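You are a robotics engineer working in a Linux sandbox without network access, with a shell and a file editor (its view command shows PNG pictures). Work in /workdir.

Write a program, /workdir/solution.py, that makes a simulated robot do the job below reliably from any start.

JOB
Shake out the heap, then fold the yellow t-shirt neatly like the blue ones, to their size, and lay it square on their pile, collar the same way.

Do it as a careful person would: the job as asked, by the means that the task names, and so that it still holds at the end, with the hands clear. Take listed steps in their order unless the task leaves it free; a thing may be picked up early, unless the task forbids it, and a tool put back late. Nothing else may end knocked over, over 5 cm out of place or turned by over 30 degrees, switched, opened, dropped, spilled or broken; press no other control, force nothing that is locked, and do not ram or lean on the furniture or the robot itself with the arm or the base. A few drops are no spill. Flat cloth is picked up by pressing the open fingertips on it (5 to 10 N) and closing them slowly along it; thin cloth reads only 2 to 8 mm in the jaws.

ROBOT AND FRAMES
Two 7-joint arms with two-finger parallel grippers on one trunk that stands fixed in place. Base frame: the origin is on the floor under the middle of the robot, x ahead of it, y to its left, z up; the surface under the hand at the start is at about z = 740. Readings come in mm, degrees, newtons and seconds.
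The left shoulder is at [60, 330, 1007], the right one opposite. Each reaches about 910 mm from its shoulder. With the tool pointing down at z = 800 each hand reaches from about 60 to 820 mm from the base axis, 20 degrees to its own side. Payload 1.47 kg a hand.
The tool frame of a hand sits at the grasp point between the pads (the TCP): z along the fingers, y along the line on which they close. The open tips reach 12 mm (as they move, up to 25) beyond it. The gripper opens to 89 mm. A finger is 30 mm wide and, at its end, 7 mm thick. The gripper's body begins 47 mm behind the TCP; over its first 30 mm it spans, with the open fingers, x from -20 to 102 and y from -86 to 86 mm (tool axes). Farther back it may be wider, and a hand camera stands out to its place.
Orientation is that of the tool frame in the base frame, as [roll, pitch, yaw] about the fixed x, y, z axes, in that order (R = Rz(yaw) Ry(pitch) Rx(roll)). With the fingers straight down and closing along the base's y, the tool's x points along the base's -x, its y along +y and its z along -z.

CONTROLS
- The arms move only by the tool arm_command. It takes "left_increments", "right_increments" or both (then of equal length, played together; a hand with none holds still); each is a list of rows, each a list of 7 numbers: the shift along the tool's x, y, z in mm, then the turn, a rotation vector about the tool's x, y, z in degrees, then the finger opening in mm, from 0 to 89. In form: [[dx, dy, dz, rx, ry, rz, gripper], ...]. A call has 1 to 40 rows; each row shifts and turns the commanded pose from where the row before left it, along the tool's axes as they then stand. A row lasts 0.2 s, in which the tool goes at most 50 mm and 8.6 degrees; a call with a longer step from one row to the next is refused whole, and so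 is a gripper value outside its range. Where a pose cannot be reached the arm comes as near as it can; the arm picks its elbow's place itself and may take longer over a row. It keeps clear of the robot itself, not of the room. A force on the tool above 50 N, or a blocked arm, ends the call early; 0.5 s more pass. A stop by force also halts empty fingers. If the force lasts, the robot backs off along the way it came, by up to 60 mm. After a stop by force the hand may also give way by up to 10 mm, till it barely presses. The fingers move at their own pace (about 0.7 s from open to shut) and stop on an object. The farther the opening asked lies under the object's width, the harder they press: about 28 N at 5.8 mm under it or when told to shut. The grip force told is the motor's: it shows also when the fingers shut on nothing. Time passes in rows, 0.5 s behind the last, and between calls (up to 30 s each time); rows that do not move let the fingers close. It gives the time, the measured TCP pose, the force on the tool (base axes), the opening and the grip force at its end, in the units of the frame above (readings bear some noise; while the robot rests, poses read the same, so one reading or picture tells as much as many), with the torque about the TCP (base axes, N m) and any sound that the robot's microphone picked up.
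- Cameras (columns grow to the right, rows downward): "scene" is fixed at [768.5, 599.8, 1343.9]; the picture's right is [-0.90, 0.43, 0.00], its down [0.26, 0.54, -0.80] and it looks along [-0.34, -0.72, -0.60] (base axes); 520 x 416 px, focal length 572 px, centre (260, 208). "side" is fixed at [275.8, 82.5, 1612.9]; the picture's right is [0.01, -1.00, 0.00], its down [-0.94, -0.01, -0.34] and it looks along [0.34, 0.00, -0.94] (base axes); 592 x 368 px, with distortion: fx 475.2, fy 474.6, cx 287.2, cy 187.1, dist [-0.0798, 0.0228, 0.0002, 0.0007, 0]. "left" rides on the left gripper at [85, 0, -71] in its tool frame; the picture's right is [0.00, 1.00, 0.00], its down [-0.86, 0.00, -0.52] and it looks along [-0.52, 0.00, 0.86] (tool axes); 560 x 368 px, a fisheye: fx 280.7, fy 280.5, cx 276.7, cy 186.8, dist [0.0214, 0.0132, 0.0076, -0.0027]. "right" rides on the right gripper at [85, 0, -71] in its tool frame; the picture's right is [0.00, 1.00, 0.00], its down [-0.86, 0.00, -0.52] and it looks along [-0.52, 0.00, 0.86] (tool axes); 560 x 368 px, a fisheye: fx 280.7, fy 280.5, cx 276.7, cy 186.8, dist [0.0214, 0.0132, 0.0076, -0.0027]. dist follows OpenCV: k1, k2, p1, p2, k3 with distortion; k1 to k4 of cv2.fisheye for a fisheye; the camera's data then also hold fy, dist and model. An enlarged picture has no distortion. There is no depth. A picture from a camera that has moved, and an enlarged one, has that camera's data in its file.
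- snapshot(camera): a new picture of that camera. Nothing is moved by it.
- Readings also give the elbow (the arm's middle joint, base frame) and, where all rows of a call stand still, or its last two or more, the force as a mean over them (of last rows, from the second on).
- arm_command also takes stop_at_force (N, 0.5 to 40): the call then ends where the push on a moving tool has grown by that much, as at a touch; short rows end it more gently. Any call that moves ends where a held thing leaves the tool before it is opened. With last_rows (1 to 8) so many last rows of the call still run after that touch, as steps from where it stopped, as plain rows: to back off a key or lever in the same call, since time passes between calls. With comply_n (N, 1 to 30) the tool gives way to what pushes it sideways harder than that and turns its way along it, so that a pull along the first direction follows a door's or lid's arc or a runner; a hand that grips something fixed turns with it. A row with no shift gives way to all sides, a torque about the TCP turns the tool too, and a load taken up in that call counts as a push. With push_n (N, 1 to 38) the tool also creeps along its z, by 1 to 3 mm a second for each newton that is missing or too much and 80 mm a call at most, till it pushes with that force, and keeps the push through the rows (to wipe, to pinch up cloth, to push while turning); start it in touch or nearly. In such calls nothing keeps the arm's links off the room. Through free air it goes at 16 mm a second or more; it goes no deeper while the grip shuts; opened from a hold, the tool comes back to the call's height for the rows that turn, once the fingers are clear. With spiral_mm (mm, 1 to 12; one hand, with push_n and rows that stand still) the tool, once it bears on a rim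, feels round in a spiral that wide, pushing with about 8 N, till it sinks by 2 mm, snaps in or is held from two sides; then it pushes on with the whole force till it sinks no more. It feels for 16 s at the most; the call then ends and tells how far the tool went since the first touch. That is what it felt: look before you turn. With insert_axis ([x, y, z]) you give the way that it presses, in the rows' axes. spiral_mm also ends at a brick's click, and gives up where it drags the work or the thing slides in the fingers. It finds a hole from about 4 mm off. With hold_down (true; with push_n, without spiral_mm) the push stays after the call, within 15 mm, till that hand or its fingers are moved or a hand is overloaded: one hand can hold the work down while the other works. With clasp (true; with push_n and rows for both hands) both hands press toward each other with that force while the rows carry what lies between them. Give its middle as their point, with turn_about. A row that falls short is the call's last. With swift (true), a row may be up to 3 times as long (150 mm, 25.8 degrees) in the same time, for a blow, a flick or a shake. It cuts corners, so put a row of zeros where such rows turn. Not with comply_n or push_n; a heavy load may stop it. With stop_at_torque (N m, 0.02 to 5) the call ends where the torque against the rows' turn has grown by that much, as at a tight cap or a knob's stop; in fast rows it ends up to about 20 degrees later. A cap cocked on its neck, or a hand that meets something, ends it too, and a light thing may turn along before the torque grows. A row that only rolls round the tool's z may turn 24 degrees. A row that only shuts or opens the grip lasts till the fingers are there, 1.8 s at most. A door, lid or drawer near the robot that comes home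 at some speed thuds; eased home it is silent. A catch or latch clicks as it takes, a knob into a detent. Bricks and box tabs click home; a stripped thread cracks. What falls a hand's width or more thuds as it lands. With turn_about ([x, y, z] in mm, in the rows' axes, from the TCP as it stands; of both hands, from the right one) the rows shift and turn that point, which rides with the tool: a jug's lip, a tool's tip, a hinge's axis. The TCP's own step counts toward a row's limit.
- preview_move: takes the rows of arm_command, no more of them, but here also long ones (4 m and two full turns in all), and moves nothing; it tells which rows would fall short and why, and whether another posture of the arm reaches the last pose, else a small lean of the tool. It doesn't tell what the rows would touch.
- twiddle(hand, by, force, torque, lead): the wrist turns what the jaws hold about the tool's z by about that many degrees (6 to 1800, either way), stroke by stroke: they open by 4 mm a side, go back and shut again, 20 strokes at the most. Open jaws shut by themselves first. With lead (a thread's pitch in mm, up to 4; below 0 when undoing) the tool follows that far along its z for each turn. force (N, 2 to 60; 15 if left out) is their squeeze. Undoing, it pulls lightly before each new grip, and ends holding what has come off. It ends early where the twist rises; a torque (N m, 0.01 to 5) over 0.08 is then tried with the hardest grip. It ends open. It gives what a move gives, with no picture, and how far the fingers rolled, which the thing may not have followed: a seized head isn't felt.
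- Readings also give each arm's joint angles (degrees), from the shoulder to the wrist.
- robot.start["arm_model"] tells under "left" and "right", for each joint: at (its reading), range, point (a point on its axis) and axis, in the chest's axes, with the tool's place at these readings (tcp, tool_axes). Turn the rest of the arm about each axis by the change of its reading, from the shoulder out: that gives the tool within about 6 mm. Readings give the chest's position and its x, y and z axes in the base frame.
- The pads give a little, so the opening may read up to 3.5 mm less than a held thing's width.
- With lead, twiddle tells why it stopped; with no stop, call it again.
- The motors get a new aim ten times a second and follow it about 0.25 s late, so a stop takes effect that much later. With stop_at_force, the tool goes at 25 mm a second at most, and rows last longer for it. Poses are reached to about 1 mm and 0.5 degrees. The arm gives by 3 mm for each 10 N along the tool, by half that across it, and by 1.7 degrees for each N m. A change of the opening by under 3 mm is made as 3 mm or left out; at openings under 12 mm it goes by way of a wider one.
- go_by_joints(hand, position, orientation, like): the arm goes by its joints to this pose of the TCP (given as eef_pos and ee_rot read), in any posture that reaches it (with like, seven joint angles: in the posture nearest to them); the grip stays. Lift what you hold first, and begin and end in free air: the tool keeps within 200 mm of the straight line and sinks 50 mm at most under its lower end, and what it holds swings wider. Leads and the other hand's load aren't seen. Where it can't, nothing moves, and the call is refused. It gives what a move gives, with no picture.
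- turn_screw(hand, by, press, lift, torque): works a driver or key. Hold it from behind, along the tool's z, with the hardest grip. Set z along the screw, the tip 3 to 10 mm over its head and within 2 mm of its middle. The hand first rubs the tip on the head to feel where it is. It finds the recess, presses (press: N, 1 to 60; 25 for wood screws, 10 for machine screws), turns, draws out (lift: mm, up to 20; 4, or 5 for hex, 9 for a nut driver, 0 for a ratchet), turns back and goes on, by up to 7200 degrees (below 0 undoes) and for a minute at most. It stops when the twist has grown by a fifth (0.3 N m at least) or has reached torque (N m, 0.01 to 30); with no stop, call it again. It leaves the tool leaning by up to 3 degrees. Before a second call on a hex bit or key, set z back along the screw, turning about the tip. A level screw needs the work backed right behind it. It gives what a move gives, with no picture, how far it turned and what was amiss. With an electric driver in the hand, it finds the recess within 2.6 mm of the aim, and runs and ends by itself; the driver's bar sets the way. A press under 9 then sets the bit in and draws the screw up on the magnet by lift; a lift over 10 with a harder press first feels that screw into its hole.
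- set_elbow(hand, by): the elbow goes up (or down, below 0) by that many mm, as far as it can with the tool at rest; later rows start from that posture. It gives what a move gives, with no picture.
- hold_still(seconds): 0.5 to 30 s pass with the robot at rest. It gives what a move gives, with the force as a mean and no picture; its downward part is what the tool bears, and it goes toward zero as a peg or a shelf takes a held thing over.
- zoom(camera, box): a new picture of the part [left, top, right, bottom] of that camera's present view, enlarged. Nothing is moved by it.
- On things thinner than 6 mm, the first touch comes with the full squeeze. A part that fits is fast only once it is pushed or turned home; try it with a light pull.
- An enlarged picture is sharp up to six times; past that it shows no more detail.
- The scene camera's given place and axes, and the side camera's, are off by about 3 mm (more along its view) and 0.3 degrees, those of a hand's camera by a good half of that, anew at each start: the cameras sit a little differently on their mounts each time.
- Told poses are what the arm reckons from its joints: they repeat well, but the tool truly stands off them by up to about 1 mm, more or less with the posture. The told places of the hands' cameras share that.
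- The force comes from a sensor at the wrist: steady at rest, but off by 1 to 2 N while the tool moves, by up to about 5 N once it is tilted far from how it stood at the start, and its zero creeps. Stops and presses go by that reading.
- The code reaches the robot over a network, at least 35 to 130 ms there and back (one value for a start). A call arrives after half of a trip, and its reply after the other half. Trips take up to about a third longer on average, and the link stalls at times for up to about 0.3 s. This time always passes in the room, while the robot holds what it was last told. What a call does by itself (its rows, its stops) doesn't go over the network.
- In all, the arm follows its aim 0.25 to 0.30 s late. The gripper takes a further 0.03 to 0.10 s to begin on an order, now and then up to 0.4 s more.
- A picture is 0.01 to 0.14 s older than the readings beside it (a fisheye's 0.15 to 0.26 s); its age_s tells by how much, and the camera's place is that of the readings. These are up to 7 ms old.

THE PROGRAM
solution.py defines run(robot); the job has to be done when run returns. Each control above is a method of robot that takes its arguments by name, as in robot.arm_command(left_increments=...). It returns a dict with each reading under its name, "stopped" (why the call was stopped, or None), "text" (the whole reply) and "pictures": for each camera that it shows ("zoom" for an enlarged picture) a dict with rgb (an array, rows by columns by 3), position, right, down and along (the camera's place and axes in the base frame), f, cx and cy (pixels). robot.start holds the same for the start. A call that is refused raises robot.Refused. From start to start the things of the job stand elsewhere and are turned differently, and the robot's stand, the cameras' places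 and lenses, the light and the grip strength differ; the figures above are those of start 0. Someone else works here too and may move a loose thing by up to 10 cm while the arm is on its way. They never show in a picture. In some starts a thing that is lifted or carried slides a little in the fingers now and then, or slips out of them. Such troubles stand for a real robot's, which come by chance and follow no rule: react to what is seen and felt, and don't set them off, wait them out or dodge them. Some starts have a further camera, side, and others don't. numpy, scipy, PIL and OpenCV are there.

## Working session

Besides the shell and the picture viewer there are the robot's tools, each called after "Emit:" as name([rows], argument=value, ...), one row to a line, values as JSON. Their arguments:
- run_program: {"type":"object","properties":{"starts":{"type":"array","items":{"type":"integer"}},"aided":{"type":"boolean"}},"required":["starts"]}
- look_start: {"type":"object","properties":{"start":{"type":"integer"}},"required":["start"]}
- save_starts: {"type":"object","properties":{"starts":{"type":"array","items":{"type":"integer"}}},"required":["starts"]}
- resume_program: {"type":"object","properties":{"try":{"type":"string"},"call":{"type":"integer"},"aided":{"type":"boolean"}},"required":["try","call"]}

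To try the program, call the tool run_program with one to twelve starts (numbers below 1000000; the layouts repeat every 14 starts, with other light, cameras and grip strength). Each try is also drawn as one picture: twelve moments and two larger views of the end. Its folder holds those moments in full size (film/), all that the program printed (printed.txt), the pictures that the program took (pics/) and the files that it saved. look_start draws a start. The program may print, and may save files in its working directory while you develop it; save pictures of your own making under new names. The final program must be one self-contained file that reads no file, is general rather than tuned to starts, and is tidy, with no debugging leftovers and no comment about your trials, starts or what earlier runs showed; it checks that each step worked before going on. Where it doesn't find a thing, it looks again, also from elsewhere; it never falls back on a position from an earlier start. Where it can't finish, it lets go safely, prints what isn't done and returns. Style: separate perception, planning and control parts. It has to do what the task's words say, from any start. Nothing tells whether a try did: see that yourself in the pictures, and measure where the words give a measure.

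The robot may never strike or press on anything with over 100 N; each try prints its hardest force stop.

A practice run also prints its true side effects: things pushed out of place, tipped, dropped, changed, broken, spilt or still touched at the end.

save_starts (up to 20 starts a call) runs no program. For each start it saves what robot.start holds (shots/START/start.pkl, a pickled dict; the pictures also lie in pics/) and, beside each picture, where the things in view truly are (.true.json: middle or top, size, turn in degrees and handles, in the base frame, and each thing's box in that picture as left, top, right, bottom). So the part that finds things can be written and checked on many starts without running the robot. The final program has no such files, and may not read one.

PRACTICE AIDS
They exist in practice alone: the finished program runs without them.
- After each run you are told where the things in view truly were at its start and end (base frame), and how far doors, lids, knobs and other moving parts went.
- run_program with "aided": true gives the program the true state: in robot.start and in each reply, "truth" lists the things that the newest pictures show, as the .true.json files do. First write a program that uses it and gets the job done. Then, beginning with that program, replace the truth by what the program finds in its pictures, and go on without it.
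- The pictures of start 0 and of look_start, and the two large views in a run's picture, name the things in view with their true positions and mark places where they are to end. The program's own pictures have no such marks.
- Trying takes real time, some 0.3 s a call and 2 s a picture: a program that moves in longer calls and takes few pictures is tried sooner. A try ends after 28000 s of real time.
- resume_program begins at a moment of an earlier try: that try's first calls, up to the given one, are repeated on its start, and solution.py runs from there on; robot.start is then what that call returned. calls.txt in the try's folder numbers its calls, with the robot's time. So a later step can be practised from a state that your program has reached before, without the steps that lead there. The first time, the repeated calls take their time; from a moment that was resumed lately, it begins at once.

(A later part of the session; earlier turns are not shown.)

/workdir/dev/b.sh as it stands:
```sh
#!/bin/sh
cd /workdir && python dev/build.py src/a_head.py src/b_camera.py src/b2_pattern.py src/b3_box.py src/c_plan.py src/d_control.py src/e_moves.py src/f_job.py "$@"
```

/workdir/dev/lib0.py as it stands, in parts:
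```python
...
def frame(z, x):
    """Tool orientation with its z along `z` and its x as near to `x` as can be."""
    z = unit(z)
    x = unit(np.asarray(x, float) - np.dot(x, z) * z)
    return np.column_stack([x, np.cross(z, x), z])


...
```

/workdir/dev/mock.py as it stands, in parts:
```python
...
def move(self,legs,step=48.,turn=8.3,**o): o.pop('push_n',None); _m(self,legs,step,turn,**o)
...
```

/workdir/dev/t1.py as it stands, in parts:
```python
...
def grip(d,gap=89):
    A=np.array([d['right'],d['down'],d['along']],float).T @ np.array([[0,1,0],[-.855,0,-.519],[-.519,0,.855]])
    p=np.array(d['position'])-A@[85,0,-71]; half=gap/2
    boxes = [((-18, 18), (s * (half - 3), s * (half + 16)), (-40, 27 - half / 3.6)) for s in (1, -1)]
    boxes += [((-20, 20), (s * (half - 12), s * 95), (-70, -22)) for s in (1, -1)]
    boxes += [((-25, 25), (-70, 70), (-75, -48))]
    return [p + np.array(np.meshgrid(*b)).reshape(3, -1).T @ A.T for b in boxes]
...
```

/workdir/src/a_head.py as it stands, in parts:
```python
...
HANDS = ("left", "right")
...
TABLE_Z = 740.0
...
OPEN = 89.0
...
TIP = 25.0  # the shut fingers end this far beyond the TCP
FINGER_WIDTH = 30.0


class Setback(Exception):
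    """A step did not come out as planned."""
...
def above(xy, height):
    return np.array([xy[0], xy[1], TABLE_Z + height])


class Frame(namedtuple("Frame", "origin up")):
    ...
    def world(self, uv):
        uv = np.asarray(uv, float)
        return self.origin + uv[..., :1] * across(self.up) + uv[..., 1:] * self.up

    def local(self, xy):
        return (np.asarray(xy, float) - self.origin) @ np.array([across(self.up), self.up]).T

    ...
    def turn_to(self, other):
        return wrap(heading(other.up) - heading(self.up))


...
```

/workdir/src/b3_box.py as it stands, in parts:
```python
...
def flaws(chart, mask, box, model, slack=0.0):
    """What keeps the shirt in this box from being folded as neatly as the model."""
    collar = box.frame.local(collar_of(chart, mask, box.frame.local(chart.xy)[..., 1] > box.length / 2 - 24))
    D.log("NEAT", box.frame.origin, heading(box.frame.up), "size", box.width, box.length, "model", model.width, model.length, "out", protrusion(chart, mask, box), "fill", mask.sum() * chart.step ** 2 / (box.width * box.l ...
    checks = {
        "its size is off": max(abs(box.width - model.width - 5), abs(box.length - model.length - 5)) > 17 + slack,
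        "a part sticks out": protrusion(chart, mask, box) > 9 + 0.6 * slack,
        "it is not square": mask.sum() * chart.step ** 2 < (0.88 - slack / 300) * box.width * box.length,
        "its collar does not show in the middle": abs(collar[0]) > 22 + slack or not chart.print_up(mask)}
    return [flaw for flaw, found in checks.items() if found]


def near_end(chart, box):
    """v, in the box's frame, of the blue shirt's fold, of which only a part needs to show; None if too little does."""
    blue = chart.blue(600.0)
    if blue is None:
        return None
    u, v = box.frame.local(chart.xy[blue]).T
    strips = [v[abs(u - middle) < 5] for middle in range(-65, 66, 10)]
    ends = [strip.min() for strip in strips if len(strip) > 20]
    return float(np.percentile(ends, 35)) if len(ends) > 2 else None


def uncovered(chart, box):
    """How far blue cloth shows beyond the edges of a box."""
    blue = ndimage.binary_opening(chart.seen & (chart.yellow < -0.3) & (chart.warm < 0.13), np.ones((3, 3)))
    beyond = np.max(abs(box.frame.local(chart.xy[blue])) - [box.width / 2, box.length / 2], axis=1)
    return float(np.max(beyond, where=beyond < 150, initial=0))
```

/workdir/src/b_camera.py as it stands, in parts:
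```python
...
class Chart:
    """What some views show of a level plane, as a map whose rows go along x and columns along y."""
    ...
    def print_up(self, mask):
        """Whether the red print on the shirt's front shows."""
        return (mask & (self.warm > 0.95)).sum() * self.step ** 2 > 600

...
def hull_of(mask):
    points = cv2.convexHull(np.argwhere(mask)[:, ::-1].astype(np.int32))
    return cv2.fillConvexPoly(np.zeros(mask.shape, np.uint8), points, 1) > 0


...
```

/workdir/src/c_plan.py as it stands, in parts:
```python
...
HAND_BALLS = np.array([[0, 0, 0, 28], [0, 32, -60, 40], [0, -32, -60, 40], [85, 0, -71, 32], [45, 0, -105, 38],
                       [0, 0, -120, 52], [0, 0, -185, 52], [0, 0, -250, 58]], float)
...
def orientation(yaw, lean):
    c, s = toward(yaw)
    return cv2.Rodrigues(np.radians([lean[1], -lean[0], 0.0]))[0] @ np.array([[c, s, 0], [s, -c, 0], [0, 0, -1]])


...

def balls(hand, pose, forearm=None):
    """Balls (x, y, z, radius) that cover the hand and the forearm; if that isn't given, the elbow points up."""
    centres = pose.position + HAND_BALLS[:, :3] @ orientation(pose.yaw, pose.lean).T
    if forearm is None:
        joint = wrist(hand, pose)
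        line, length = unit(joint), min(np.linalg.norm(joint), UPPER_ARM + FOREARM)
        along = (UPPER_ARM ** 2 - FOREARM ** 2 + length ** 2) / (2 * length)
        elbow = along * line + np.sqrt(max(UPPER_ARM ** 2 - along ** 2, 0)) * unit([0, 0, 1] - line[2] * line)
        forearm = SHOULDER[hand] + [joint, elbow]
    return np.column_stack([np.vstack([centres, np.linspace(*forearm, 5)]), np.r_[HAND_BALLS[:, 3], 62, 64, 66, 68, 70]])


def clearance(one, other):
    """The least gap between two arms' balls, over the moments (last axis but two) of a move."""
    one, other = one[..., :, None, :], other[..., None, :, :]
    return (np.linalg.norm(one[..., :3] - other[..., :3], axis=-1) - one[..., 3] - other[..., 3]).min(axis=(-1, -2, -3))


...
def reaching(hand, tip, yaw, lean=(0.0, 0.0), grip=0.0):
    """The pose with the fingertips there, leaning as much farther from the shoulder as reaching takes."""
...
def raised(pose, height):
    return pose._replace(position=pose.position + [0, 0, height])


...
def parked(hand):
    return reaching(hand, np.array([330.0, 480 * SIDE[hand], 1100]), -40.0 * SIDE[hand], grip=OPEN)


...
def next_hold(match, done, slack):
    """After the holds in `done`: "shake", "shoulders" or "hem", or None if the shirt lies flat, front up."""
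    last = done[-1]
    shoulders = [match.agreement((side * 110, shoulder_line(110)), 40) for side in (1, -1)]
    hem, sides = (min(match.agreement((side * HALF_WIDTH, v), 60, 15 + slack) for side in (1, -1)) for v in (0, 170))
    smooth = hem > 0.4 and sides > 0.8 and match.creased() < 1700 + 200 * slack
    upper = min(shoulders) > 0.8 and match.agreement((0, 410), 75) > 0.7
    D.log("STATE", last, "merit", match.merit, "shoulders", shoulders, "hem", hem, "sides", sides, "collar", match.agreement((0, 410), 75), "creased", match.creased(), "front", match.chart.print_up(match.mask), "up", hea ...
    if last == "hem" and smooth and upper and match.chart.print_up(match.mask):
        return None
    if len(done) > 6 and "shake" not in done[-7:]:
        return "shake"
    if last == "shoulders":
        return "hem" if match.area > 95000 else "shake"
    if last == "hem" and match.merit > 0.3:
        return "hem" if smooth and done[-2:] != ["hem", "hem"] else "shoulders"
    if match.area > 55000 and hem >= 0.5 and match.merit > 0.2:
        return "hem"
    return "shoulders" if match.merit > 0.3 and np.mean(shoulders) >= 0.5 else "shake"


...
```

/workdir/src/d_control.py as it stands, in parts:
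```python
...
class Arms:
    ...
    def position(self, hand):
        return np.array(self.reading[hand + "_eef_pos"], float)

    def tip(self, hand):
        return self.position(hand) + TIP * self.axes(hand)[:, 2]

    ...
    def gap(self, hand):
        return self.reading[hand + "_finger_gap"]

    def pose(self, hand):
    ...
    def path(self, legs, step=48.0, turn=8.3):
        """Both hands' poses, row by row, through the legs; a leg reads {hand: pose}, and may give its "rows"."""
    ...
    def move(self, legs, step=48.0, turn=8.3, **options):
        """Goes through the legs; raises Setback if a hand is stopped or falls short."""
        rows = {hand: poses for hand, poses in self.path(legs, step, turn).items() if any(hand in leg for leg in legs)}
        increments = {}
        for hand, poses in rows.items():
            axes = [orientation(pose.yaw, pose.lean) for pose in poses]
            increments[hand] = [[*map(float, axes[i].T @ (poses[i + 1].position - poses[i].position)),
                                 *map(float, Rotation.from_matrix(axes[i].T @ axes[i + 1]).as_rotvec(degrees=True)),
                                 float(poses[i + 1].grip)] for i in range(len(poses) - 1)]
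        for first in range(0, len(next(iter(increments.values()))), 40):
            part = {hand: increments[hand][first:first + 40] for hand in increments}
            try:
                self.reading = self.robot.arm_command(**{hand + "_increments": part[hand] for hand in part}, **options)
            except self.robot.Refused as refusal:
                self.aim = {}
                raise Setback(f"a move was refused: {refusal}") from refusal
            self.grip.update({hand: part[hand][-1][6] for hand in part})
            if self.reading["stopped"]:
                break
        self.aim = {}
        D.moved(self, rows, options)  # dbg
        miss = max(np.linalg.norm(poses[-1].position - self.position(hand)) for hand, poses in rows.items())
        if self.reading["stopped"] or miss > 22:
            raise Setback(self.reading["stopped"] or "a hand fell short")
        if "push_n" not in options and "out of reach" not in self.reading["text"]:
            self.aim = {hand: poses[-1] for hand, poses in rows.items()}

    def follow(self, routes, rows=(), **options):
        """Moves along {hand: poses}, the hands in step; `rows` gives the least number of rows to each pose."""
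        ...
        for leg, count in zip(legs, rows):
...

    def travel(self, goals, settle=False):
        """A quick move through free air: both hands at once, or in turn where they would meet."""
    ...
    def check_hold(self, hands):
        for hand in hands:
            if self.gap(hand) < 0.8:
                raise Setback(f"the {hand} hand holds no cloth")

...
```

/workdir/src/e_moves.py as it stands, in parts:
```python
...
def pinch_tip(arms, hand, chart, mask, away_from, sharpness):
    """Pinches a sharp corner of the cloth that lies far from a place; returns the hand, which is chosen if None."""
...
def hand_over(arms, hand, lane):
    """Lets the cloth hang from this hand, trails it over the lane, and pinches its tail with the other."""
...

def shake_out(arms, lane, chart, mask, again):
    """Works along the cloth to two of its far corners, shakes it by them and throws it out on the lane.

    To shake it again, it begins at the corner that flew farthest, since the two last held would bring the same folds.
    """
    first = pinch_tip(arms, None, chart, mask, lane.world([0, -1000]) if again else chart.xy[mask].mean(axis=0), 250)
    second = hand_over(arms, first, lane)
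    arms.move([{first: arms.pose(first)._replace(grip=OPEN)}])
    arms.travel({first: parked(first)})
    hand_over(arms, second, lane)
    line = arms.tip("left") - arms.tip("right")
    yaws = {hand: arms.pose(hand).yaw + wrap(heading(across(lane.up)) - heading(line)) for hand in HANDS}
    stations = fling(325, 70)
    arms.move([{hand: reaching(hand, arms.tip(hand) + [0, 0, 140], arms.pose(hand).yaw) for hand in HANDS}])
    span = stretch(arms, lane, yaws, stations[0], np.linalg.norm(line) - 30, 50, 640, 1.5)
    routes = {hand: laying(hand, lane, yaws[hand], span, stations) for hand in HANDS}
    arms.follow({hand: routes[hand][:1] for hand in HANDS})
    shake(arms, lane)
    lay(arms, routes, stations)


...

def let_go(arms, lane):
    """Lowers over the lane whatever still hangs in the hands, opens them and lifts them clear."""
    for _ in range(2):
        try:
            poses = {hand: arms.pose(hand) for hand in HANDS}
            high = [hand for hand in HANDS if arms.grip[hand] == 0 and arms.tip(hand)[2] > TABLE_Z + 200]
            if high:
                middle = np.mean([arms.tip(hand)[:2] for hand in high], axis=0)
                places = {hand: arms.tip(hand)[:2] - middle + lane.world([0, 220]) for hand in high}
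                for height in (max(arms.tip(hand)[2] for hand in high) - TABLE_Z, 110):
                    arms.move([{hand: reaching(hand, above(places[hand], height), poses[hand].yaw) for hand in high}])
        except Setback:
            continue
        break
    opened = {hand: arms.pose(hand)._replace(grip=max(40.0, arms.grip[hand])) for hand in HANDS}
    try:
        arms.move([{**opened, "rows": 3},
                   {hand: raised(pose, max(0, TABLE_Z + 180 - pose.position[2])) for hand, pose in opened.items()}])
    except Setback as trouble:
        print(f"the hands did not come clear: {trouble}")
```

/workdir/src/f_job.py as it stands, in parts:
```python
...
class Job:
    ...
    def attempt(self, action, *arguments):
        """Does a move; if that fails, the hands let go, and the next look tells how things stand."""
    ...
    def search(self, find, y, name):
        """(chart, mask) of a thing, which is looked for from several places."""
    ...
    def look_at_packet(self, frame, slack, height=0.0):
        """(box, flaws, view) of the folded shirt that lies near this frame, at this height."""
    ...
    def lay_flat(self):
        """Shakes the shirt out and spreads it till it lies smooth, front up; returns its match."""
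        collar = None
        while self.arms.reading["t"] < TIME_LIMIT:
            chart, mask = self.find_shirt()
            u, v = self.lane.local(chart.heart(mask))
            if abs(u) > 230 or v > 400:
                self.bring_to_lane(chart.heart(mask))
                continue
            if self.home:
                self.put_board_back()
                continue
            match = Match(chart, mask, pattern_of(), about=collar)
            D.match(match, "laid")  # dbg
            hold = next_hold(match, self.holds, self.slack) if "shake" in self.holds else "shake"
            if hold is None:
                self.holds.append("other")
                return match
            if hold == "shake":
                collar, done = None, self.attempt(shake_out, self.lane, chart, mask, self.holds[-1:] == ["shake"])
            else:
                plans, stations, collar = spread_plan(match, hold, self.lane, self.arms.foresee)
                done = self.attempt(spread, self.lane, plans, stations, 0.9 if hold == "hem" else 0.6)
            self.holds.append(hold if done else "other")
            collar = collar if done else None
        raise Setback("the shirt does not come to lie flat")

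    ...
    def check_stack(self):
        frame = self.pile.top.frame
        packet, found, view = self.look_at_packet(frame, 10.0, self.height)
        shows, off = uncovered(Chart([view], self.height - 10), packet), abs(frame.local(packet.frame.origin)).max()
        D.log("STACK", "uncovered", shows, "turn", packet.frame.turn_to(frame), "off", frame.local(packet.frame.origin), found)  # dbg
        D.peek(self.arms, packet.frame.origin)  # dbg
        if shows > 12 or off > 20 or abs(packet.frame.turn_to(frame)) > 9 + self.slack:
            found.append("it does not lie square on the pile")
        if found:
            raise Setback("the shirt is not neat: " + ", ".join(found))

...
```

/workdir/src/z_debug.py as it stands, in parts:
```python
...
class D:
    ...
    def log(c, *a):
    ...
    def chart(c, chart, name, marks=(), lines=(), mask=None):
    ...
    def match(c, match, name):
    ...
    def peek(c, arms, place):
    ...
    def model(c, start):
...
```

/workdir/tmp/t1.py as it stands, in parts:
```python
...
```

View /workdir/tmp/m1.jpg

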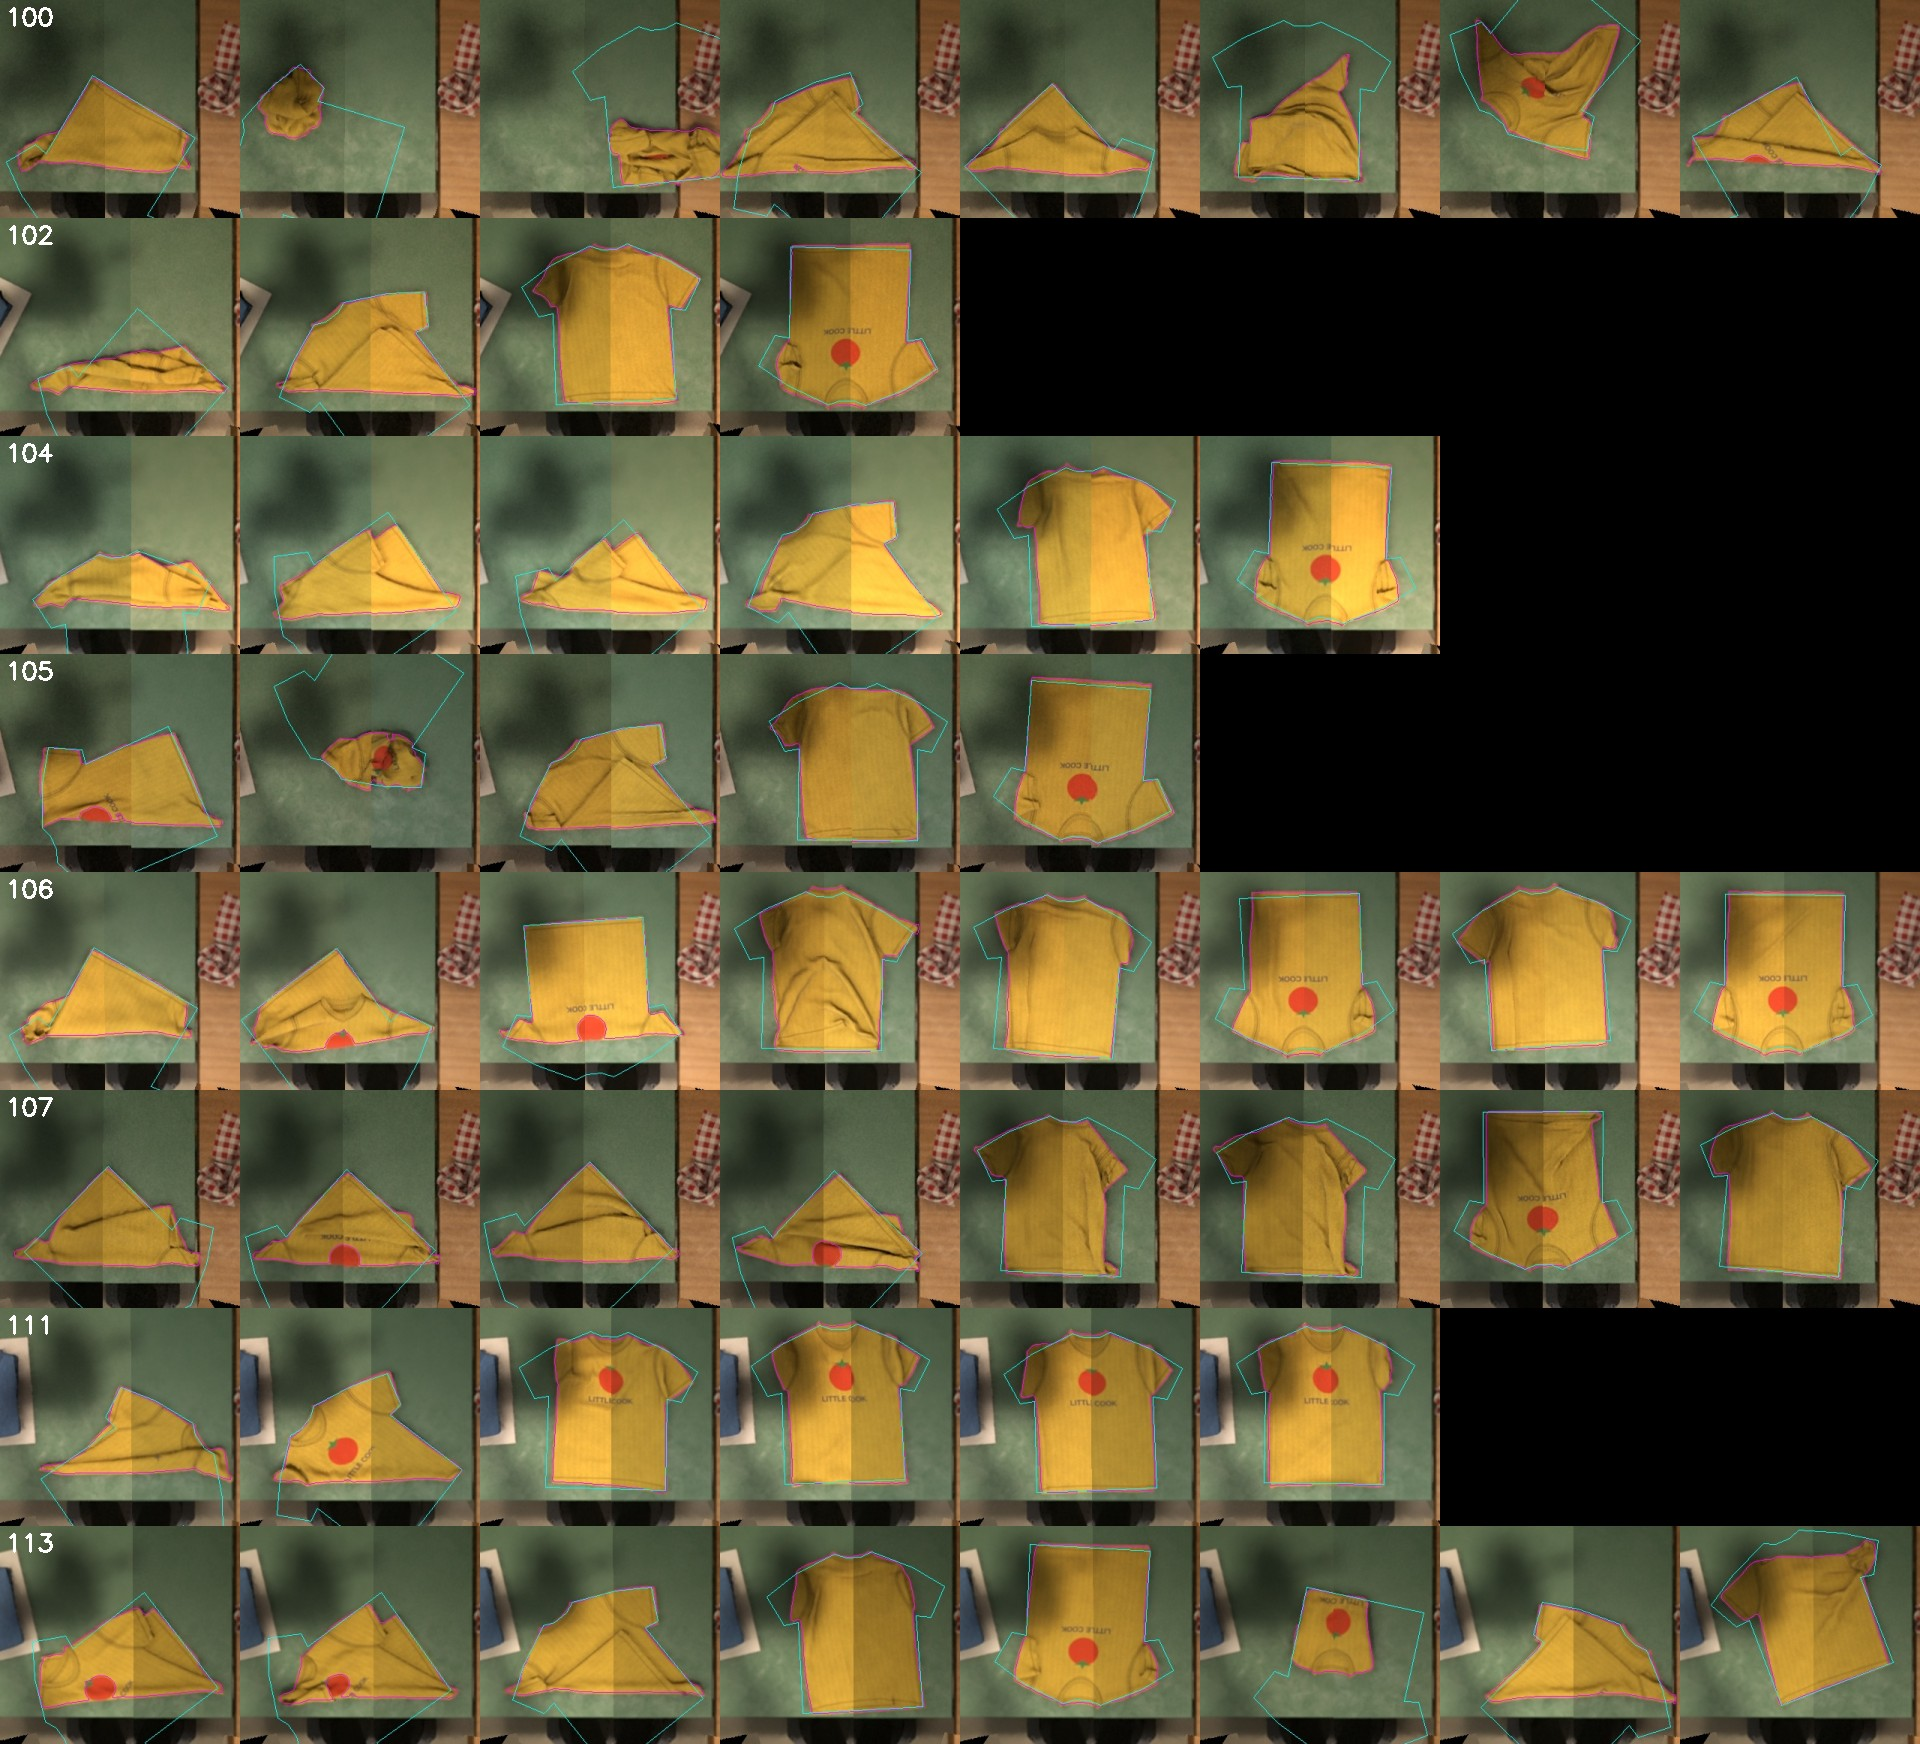

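```bash
cd /workdir; cat > dev/edges.py <<'E'
# final corners (truth) in the top blue shirt's frame
import sys,re,json,numpy as np
for s in sys.argv[2:]:
    L=open(f'/workdir/runs/{sys.argv[1]}_start{s}/log.txt').read().split('\n')
    C=[re.search(r' C (\[\[.*?\]\])',l) for l in L if ' mv ' in l and ' C [[' in l][-1][1]
    l=[l for l in L if ' mv ' in l and ' C [[' in l][-1]
    m=re.search(r'\| (\[\[.*?\]\]) (\[.*?\]) ([\d.]+) (\d+)',l); neck=np.array(json.loads(m[2]))[:2]
    B=[json.loads(re.search(r'BLUE (\[\[.*\]\])',l)[1]) for l in L if 'BLUE' in l]
    b=B[-1][0]; a=np.radians(b[2]); U=np.array([np.cos(a),np.sin(a)]); A=np.array([-U[1],U[0]])
    loc=(np.array(json.loads(C))-b[:2])@np.array([A,U]).T
    loc=sorted(loc.round().astype(int).tolist(),key=lambda p:(p[1]>0,p[0]))
    print(s,loc,'neck',((neck-b[:2])@np.array([A,U]).T).round(),'top',m[4],'blue moved',np.round(np.array(b)-B[0][0]),len(B[-1]))
E
python dev/edges.py 024 100 101 102 103 104 105 106 107 108 111 112 113
cat > dev/t8.py <<'E'
import sys,re,glob,json,numpy as np
exec(open('/workdir/dev/t1.py').read().split("if __name__")[0])
exec(open('/workdir/src/c_plan.py').read())
print('gaps at the stretch of a shake, and the result')
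for d in sorted(glob.glob('/workdir/runs/02[134]_start*')):
    L=open(d+'/log.txt').read().split('\n')
    for i,l in enumerate(L):
        if ' STATE shake' in l:
            j=max(k for k in range(i) if 'stretched' in L[k]); g=re.findall(r' g (\S+)',L[j-1])
            nxt=[x.split()[3] for x in L[i+1:] if ' STATE ' in x][:1]
            print(d[-12:],g,L[j].split()[3],nxt,re.search(r'area (\d+)',l)[1])
res=[]
for d in sorted(glob.glob('/workdir/runs/02[134]_start*')):
    for l in open(d+'/joints.txt'):
        r=json.loads(l); B=[]
        for p,e in ((r[1],r[2]),(r[5],r[6])):
            R=Rotation.from_euler('xyz',e,degrees=True).as_matrix(); B.append(np.column_stack([p+HAND_BALLS[:,:3]@R.T,HAND_BALLS[:,3]])[None])
        res.append((float(clearance(*B)),d[-12:],r[0]))
res.sort(); print([(round(a),b,c) for a,b,c in res[:30]])
E
python dev/t8.py
```

```text
100 [[-86, -100], [83, -104], [-92, 101], [103, 91]] neck [ -4. 110.] top 822 blue moved [-7 -1  0] 3
101 [[-83, -119], [93, -91], [-107, 91], [74, 106]] neck [-16. 107.] top 826 blue moved [-1  0  1] 1
102 [[-83, -106], [82, -96], [-95, 103], [92, 101]] neck [-11. 113.] top 825 blue moved [0 0 0] 2
103 [[-93, -110], [83, -113], [-91, 96], [89, 97]] neck [  4. 104.] top 821 blue moved [-7  3  0] 3
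104 [[-84, -105], [91, -108], [-94, 97], [94, 100]] neck [  3. 111.] top 820 blue moved [-3 -3 -1] 3
105 [[-82, -107], [87, -104], [-100, 93], [98, 94]] neck [ 14. 107.] top 823 blue moved [-9 -3 -1] 3
106 [[-86, -123], [83, -105], [-95, 95], [81, 106]] neck [ -9. 109.] top 820 blue moved [-3  1 -1] 2
107 [[-77, -100], [88, -103], [-83, 104], [115, 95]] neck [ 17. 111.] top 825 blue moved [-9 -3  0] 1
108 [[-91, -96], [88, -110], [-70, 102], [107, 95]] neck [ 30. 101.] top 822 blue moved [-2 -1  1] 3
111 [[-86, -119], [86, -113], [-110, 97], [84, 105]] neck [ 10. 115.] top 816 blue moved [-4  3  2] 3
112 [[-84, -114], [84, -102], [-110, 96], [76, 109]] neck [-19. 111.] top 821 blue moved [-7 -2  1] 3
113 [[-78, -95], [92, -101], [-101, 88], [107, 85]] neck [  2. 109.] top 821 blue moved [-3 -3 -1] 3
gaps at the stretch of a shake, and the result
/021_start14 ['7.6', '5.5'] 382 ['shake'] 49908
/021_start14 ['4.8', '9.1'] 455 ['shoulders'] 89388
/021_start15 ['4.4', '4.1'] 499 ['shoulders'] 95092
/021_start17 ['6', '8.5'] 465 ['shoulders'] 92672
/021_start18 ['4.1', '4.4'] 526 ['shoulders'] 91828
/021_start19 ['7.7', '4.8'] 488 ['shake'] 43380
/021_start19 ['4.5', '5.6'] 492 ['shoulders'] 80436
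/021_start20 ['4.4', '4.4'] 505 ['shoulders'] 69756
/021_start20 ['6.8', '4'] 504 ['shoulders'] 83880
/021_start21 ['4', '4.4'] 493 ['shake'] 73432
/021_start21 ['4.4', '4'] 504 ['shoulders'] 90752
/021_start22 ['4.3', '4.3'] 468 ['hem'] 102624
/021_start23 ['4.9', '5.9'] 431 ['shake'] 62504
/021_start23 ['5.1', '4.1'] 508 ['shoulders'] 92572
/021_start24 ['4', '3.6'] 524 ['shoulders'] 87524
/021_start26 ['4.8', '4.8'] 495 ['hem'] 69384
/021_start27 ['4.4', '8'] 502 ['shoulders'] 87992
/023_start28 ['4.8', '4.4'] 484 ['hem'] 102360
/023_start28 ['4.4', '4.4'] 453 ['shake'] 76088
/023_start28 ['4', '5.7'] 450 [] 79784
/023_start29 ['4.4', '6.5'] 494 ['shoulders'] 81188
/023_start29 ['6.5', '4.8'] 473 ['shake'] 56408
/023_start29 ['6.5', '5.6'] 511 [] 51196
/023_start31 ['3.7', '5.2'] 477 ['hem'] 106968
/023_start31 ['8.5', '7'] 436 ['shake'] 72908
/023_start31 ['5.9', '4.4'] 470 [] 69688
/023_start32 ['3.9', '4.7'] 508 ['shoulders'] 88940
/023_start33 ['4.3', '4'] 497 ['shoulders'] 91804
/023_start34 ['4.8', '3.9'] 525 ['shoulders'] 80240
/023_start35 ['4.8', '3.6'] 503 ['shoulders'] 98832
/023_start36 ['5.3', '3.9'] 461 ['hem'] 109732
/023_start36 ['4.8', '4.5'] 493 ['shoulders'] 87572
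/023_start37 ['4.9', '6.5'] 421 ['shake'] 61720
/023_start37 ['5.1', '4.3'] 483 ['shoulders'] 76808
/023_start37 ['4.3', '4.3'] 497 ['shoulders'] 97880
/023_start38 ['5.8', '3.6'] 516 ['shoulders'] 92156
/023_start40 ['4.3', '6.5'] 475 ['hem'] 104788
/023_start41 ['7.2', '4'] 495 ['shoulders'] 91992
/023_start41 ['4.4', '4'] 490 ['shoulders'] 94268
024_start100 ['4.8', '4.8'] 458 ['other'] 64756
024_start100 ['5.6', '4.5'] 499 ['shake'] 75788
024_start100 ['8.1', '3.9'] 489 ['hem'] 56804
024_start100 ['4.5', '3.9'] 508 ['shake'] 60376
024_start100 ['6.4', '5.3'] 491 ['shoulders'] 79652
024_start101 ['5.5', '5.2'] 429 ['hem'] 111924
024_start102 ['3.6', '4.3'] 520 ['shake'] 40736
024_start102 ['4.8', '5.2'] 522 ['shoulders'] 87704
024_start103 ['5.2', '4.5'] 486 ['shoulders'] 96112
024_start104 ['4.4', '4.4'] 514 ['shake'] 50568
024_start104 ['7.6', '3.9'] 477 ['shake'] 72072
024_start104 ['4.8', '3.7'] 468 ['shake'] 59876
024_start104 ['3.9', '4.8'] 521 ['shoulders'] 94840
024_start105 ['3.5', '4.4'] 471 ['other'] 81124
024_start105 ['4.4', '4.4'] 528 ['shoulders'] 87768
024_start106 ['4.7', '8.2'] 437 ['shake'] 61408
024_start106 ['8.2', '4.7'] 475 ['shake'] 66284
024_start106 ['4.7', '3.9'] 517 ['hem'] 103604
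024_start107 ['4.4', '5.4'] 497 ['shake'] 69340
024_start107 ['4.4', '7.1'] 490 ['shake'] 61904
024_start107 ['4.4', '5.1'] 489 ['shake'] 67084
024_start107 ['5.1', '8.5'] 494 ['hem'] 61908
024_start108 ['4.4', '4.8'] 496 ['shoulders'] 92216
024_start111 ['4.5', '5.2'] 512 ['shake'] 58312
024_start111 ['8', '3.5'] 476 ['shoulders'] 83040
024_start112 ['4.4', '5.2'] 491 ['shoulders'] 88448
024_start113 ['4', '4.4'] 473 ['shake'] 74276
024_start113 ['5.1', '4'] 475 ['shake'] 68172
024_start113 ['4', '4.4'] 520 ['shoulders'] 90244
024_start113 ['3.6', '7.6'] 496 ['shoulders'] 74132
[(-22, '024_start105', 109.5), (-22, '024_start105', 111.3), (-22, '024_start105', 110.5), (-21, '024_start105', 108.7), (-21, '024_start105', 115.5), (-21, '024_start105', 118.2), (-18, '024_start105', 102.5), (-17, '024_start105', 103.7), (-17, '024_start105', 105.9), (-14, '024_start105', 113.5), (-3, '/021_start14', 42.3), (3, '/023_start34', 107.2), (6, '/023_start41', 358.1), (7, '/023_start33', 222.0), (8, '/021_start19', 283.5), (9, '024_start106', 443.7), (9, '/023_start34', 106.3), (9, '/021_start18', 125.2), (9, '024_start103', 211.0), (9, '024_start112', 226.0), (9, '/023_start41', 356.5), (9, '/021_start15', 216.7), (9, '/021_start24', 217.5), (10, '/023_start34', 103.0), (10, '024_start104', 447.3), (10, '/021_start18', 129.6), (10, '/021_start14', 285.7), (10, '024_start102', 292.7), (11, '024_start107', 588.5), (11, '024_start105', 322.1)]
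```

```bash
cd /workdir; cp -r src old/src_v4; python - <<'E'
def sub(f,a,b,n=1):
    s=open(f).read(); assert s.count(a)>=1,(f,a); open(f,'w').write(s.replace(a,b) if n==0 else s.replace(a,b,n))
sub('src/a_head.py','FINGER_WIDTH = 30.0\n','FINGER_WIDTH = 30.0\nEMPTY = 0.8  # shut fingers that read less hold no cloth\n')
sub('src/b_camera.py','return (mask & (self.warm > 0.95))','return (hull_of(mask) & (self.warm > 0.95))')
f='src/b3_box.py'
sub(f,'> 17 + slack','> 17 + 0.6 * slack')
sub(f,'> 9 + 0.6 * slack','> 9 + 0.5 * slack')
sub(f,'slack / 300','slack / 400')
sub(f,'> 22 + slack','> 15 + 0.7 * slack')
sub(f,'''def near_end(''','''def misfit(box, model):
    """How far a folded shirt's edges lie, at the most, from those of the model under it."""
    corners = model.frame.local(box.corners())
    return float(abs(abs(np.array([corners.min(axis=0), corners.max(axis=0)])) - np.array(model[1:]) / 2 - 3).max())


def near_end(''')
f='src/c_plan.py'
sub(f,'''    if len(done) > 6 and "shake" not in done[-7:]:''','''    if "shake" not in done[-7:] or done[-2:] == ["other", "other"]:''')
sub(f,'''    if match.area > 55000 and hem >= 0.5 and match.merit > 0.2:''','''    if match.area > 85000 and hem >= 0.5 and match.merit > 0.2:''')
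sub(f,'np.mean(shoulders) >= 0.5 else','min(shoulders) >= 0.5 else')
sub(f,'''def balls(hand, pose, forearm=None):
    """Balls (x, y, z, radius) that cover the hand and the forearm; if that isn't given, the elbow points up."""
    centres = pose.position + HAND_BALLS[:, :3] @ orientation(pose.yaw, pose.lean).T
''','''def hand_balls(pose):
    """Balls (x, y, z, radius) that cover a hand."""
    return np.column_stack([pose.position + HAND_BALLS[:, :3] @ orientation(pose.yaw, pose.lean).T, HAND_BALLS[:, 3]])


def balls(hand, pose, forearm=None):
    """Balls that cover the hand and the forearm; if that isn't given, the elbow points up."""
''')
sub(f,'''    return np.column_stack([np.vstack([centres, np.linspace(*forearm, 5)]), np.r_[HAND_BALLS[:, 3], 62, 64, 66, 68, 70]])''','''    return np.vstack([hand_balls(pose), np.column_stack([np.linspace(*forearm, 5), np.linspace(62, 70, 5)])])''')
f='src/d_control.py'
sub(f,'''        """Goes through the legs; raises Setback if a hand is stopped or falls short."""
        rows = {hand: poses for hand, poses in self.path(legs, step, turn).items() if any(hand in leg for leg in legs)}
''','''        """Goes through the legs; raises Setback if the hands would meet, or if one is stopped or falls short."""
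        rows = self.path(legs, step, turn)
        left, right = (np.array([hand_balls(pose) for pose in rows[hand]]) for hand in HANDS)
        if clearance(left, right) < min(-7, clearance(left[:1], right[:1]) - 2):
            raise Setback("the hands would meet")
        rows = {hand: poses for hand, poses in rows.items() if any(hand in leg for leg in legs)}
''')
sub(f,'self.gap(hand) < 0.8','self.gap(hand) < EMPTY')
f='src/e_moves.py'
sub(f,'''def shake_out(arms, lane, chart, mask, again):
    """Works along the cloth to two of its far corners, shakes it by them and throws it out on the lane.

    To shake it again, it begins at the corner that flew farthest, since the two last held would bring the same folds.
    """
    first = pinch_tip(arms, None, chart, mask, lane.world([0, -1000]) if again else chart.xy[mask].mean(axis=0), 250)
    second = hand_over(arms, first, lane)
    arms.move([{first: arms.pose(first)._replace(grip=OPEN)}])
    arms.travel({first: parked(first)})
    hand_over(arms, second, lane)
''','''def shake_out(arms, lane, chart, mask, thrown):
    """Works along the cloth to two of its far corners, shakes it by them and throws it out on the lane.

    Of cloth that was just thrown, the tip that flew farthest is such a corner already.
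    """
    first = pinch_tip(arms, None, chart, mask, lane.world([0, -1000]) if thrown else chart.xy[mask].mean(axis=0), 250)
    second = hand_over(arms, first, lane)
    if not thrown:
        arms.move([{first: arms.pose(first)._replace(grip=OPEN)}])
        arms.travel({first: parked(first)})
        hand_over(arms, second, lane)
''')
s=open(f).read()
s=s[:s.index('def let_go(')]+'''def open_and_lift(arms, hands):
    opened = {hand: arms.pose(hand)._replace(grip=max(40.0, arms.grip[hand])) for hand in hands}
    arms.move([{**opened, "rows": 3},
               {hand: raised(pose, max(0, TABLE_Z + 180 - pose.position[2])) for hand, pose in opened.items()}])


def lower_onto_lane(arms, lane):
    """Carries cloth that hangs in the hands to the middle of the lane, and lowers it there."""
    tips = {hand: arms.tip(hand) for hand in HANDS if arms.grip[hand] == 0 and arms.tip(hand)[2] > TABLE_Z + 60}
    if all(arms.gap(hand) < EMPTY for hand in tips):
        return
    for hand in set(HANDS) - set(tips):
        open_and_lift(arms, [hand])
        arms.travel({hand: parked(hand)})
    shift = lane.world([0, 220]) - np.mean(list(tips.values()), axis=0)[:2]
    top = max(400, *(tip[2] - TABLE_Z for tip in tips.values()))
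    arms.follow({hand: [reaching(hand, above(tip[:2] + share * shift, height), arms.pose(hand).yaw)
                        for share, height in ((0, top), (1, top), (1, 110))] for hand, tip in tips.items()})


def let_go(arms, lane):
    """Sets down whatever the hands hold, opens them and lifts them clear."""
    for step, argument in ((lower_onto_lane, lane), (open_and_lift, HANDS)):
        for _ in range(2):
            try:
                step(arms, argument)
                break
            except Setback as trouble:
                print(f"setback while letting go: {trouble}")
'''
open(f,'w').write(s)
f='src/f_job.py'
sub(f,'''            hold = next_hold(match, self.holds, self.slack) if "shake" in self.holds else "shake"
''','''            hold = next_hold(match, self.holds, self.slack) if "shake" in self.holds else "shake"
''')
sub(f,'''                collar, done = None, self.attempt(shake_out, self.lane, chart, mask, self.holds[-1:] == ["shake"])
''','''                thrown = self.holds.count("shake") % 2 == 1 and self.holds[-1] == "shake"  # the two ways take turns
                collar, done = None, self.attempt(shake_out, self.lane, chart, mask, thrown)
''')
sub(f,'''        frame = self.pile.top.frame
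        packet, found, view = self.look_at_packet(frame, 10.0, self.height)
        shows, off = uncovered(Chart([view], self.height - 10), packet), abs(frame.local(packet.frame.origin)).max()
        D.log("STACK", "uncovered", shows, "turn", packet.frame.turn_to(frame), "off", frame.local(packet.frame.origin), found)  # dbg
        D.peek(self.arms, packet.frame.origin)  # dbg
        if shows > 12 or off > 20 or abs(packet.frame.turn_to(frame)) > 9 + self.slack:
''','''        top = self.pile.top
        packet, found, view = self.look_at_packet(top.frame, 10.0, self.height)
        shows = uncovered(Chart([view], self.height - 10), packet)
        D.log("STACK", "uncovered", shows, "misfit", misfit(packet, top), "turn", packet.frame.turn_to(top.frame), "off", top.frame.local(packet.frame.origin), found)  # dbg
        D.peek(self.arms, packet.frame.origin)  # dbg
        if shows > 14 or misfit(packet, top) > 23 or abs(packet.frame.turn_to(top.frame)) > 9:
''')
E
dev/b.sh && timeout 550 python dev/mock.py "[1,2,5,9]" 2>&1 | grep -v ^reach | tail -20; grep -h STACK tmp/mock[1259]/log.txt
```

```text
== layout 1 class 2
The yellow t-shirt lies folded on the pile.
t 247.7 cpu 18
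== layout 2 class 1
The yellow t-shirt lies folded on the pile.
t 230.6 cpu 24
== layout 5 class 2
The yellow t-shirt lies folded on the pile.
t 246.3 cpu 18
== layout 9 class 2
The yellow t-shirt lies folded on the pile.
t 250.1 cpu 17
 243.3    18s STACK uncovered 0 misfit 4.68 turn -0.02 off [3.22,-1.6] []
 226.0    43s STACK uncovered 0 misfit 4.25 turn -0.08 off [3.06,-2.46] []
 241.7    63s STACK uncovered 0 misfit 4.08 turn 0.61 off [3.34,-2.64] []
 245.5    80s STACK uncovered 0 misfit 4.42 turn 0.11 off [3.19,-1.61] []
```

```bash
cd /workdir; ls; wc -l src/*; cat dev/b.sh
```

```text
dev
old
pics
runs
shots
solution.py
src
start0
tmp
   89 src/a_head.py
  132 src/b2_pattern.py
   90 src/b3_box.py
  130 src/b_camera.py
  519 src/c_plan.py
  181 src/d_control.py
  190 src/e_moves.py
  291 src/f_job.py
  109 src/z_debug.py
 1731 total
#!/bin/sh
cd /workdir && python dev/build.py src/a_head.py src/b_camera.py src/b2_pattern.py src/b3_box.py src/c_plan.py src/d_control.py src/e_moves.py src/f_job.py "$@"
```

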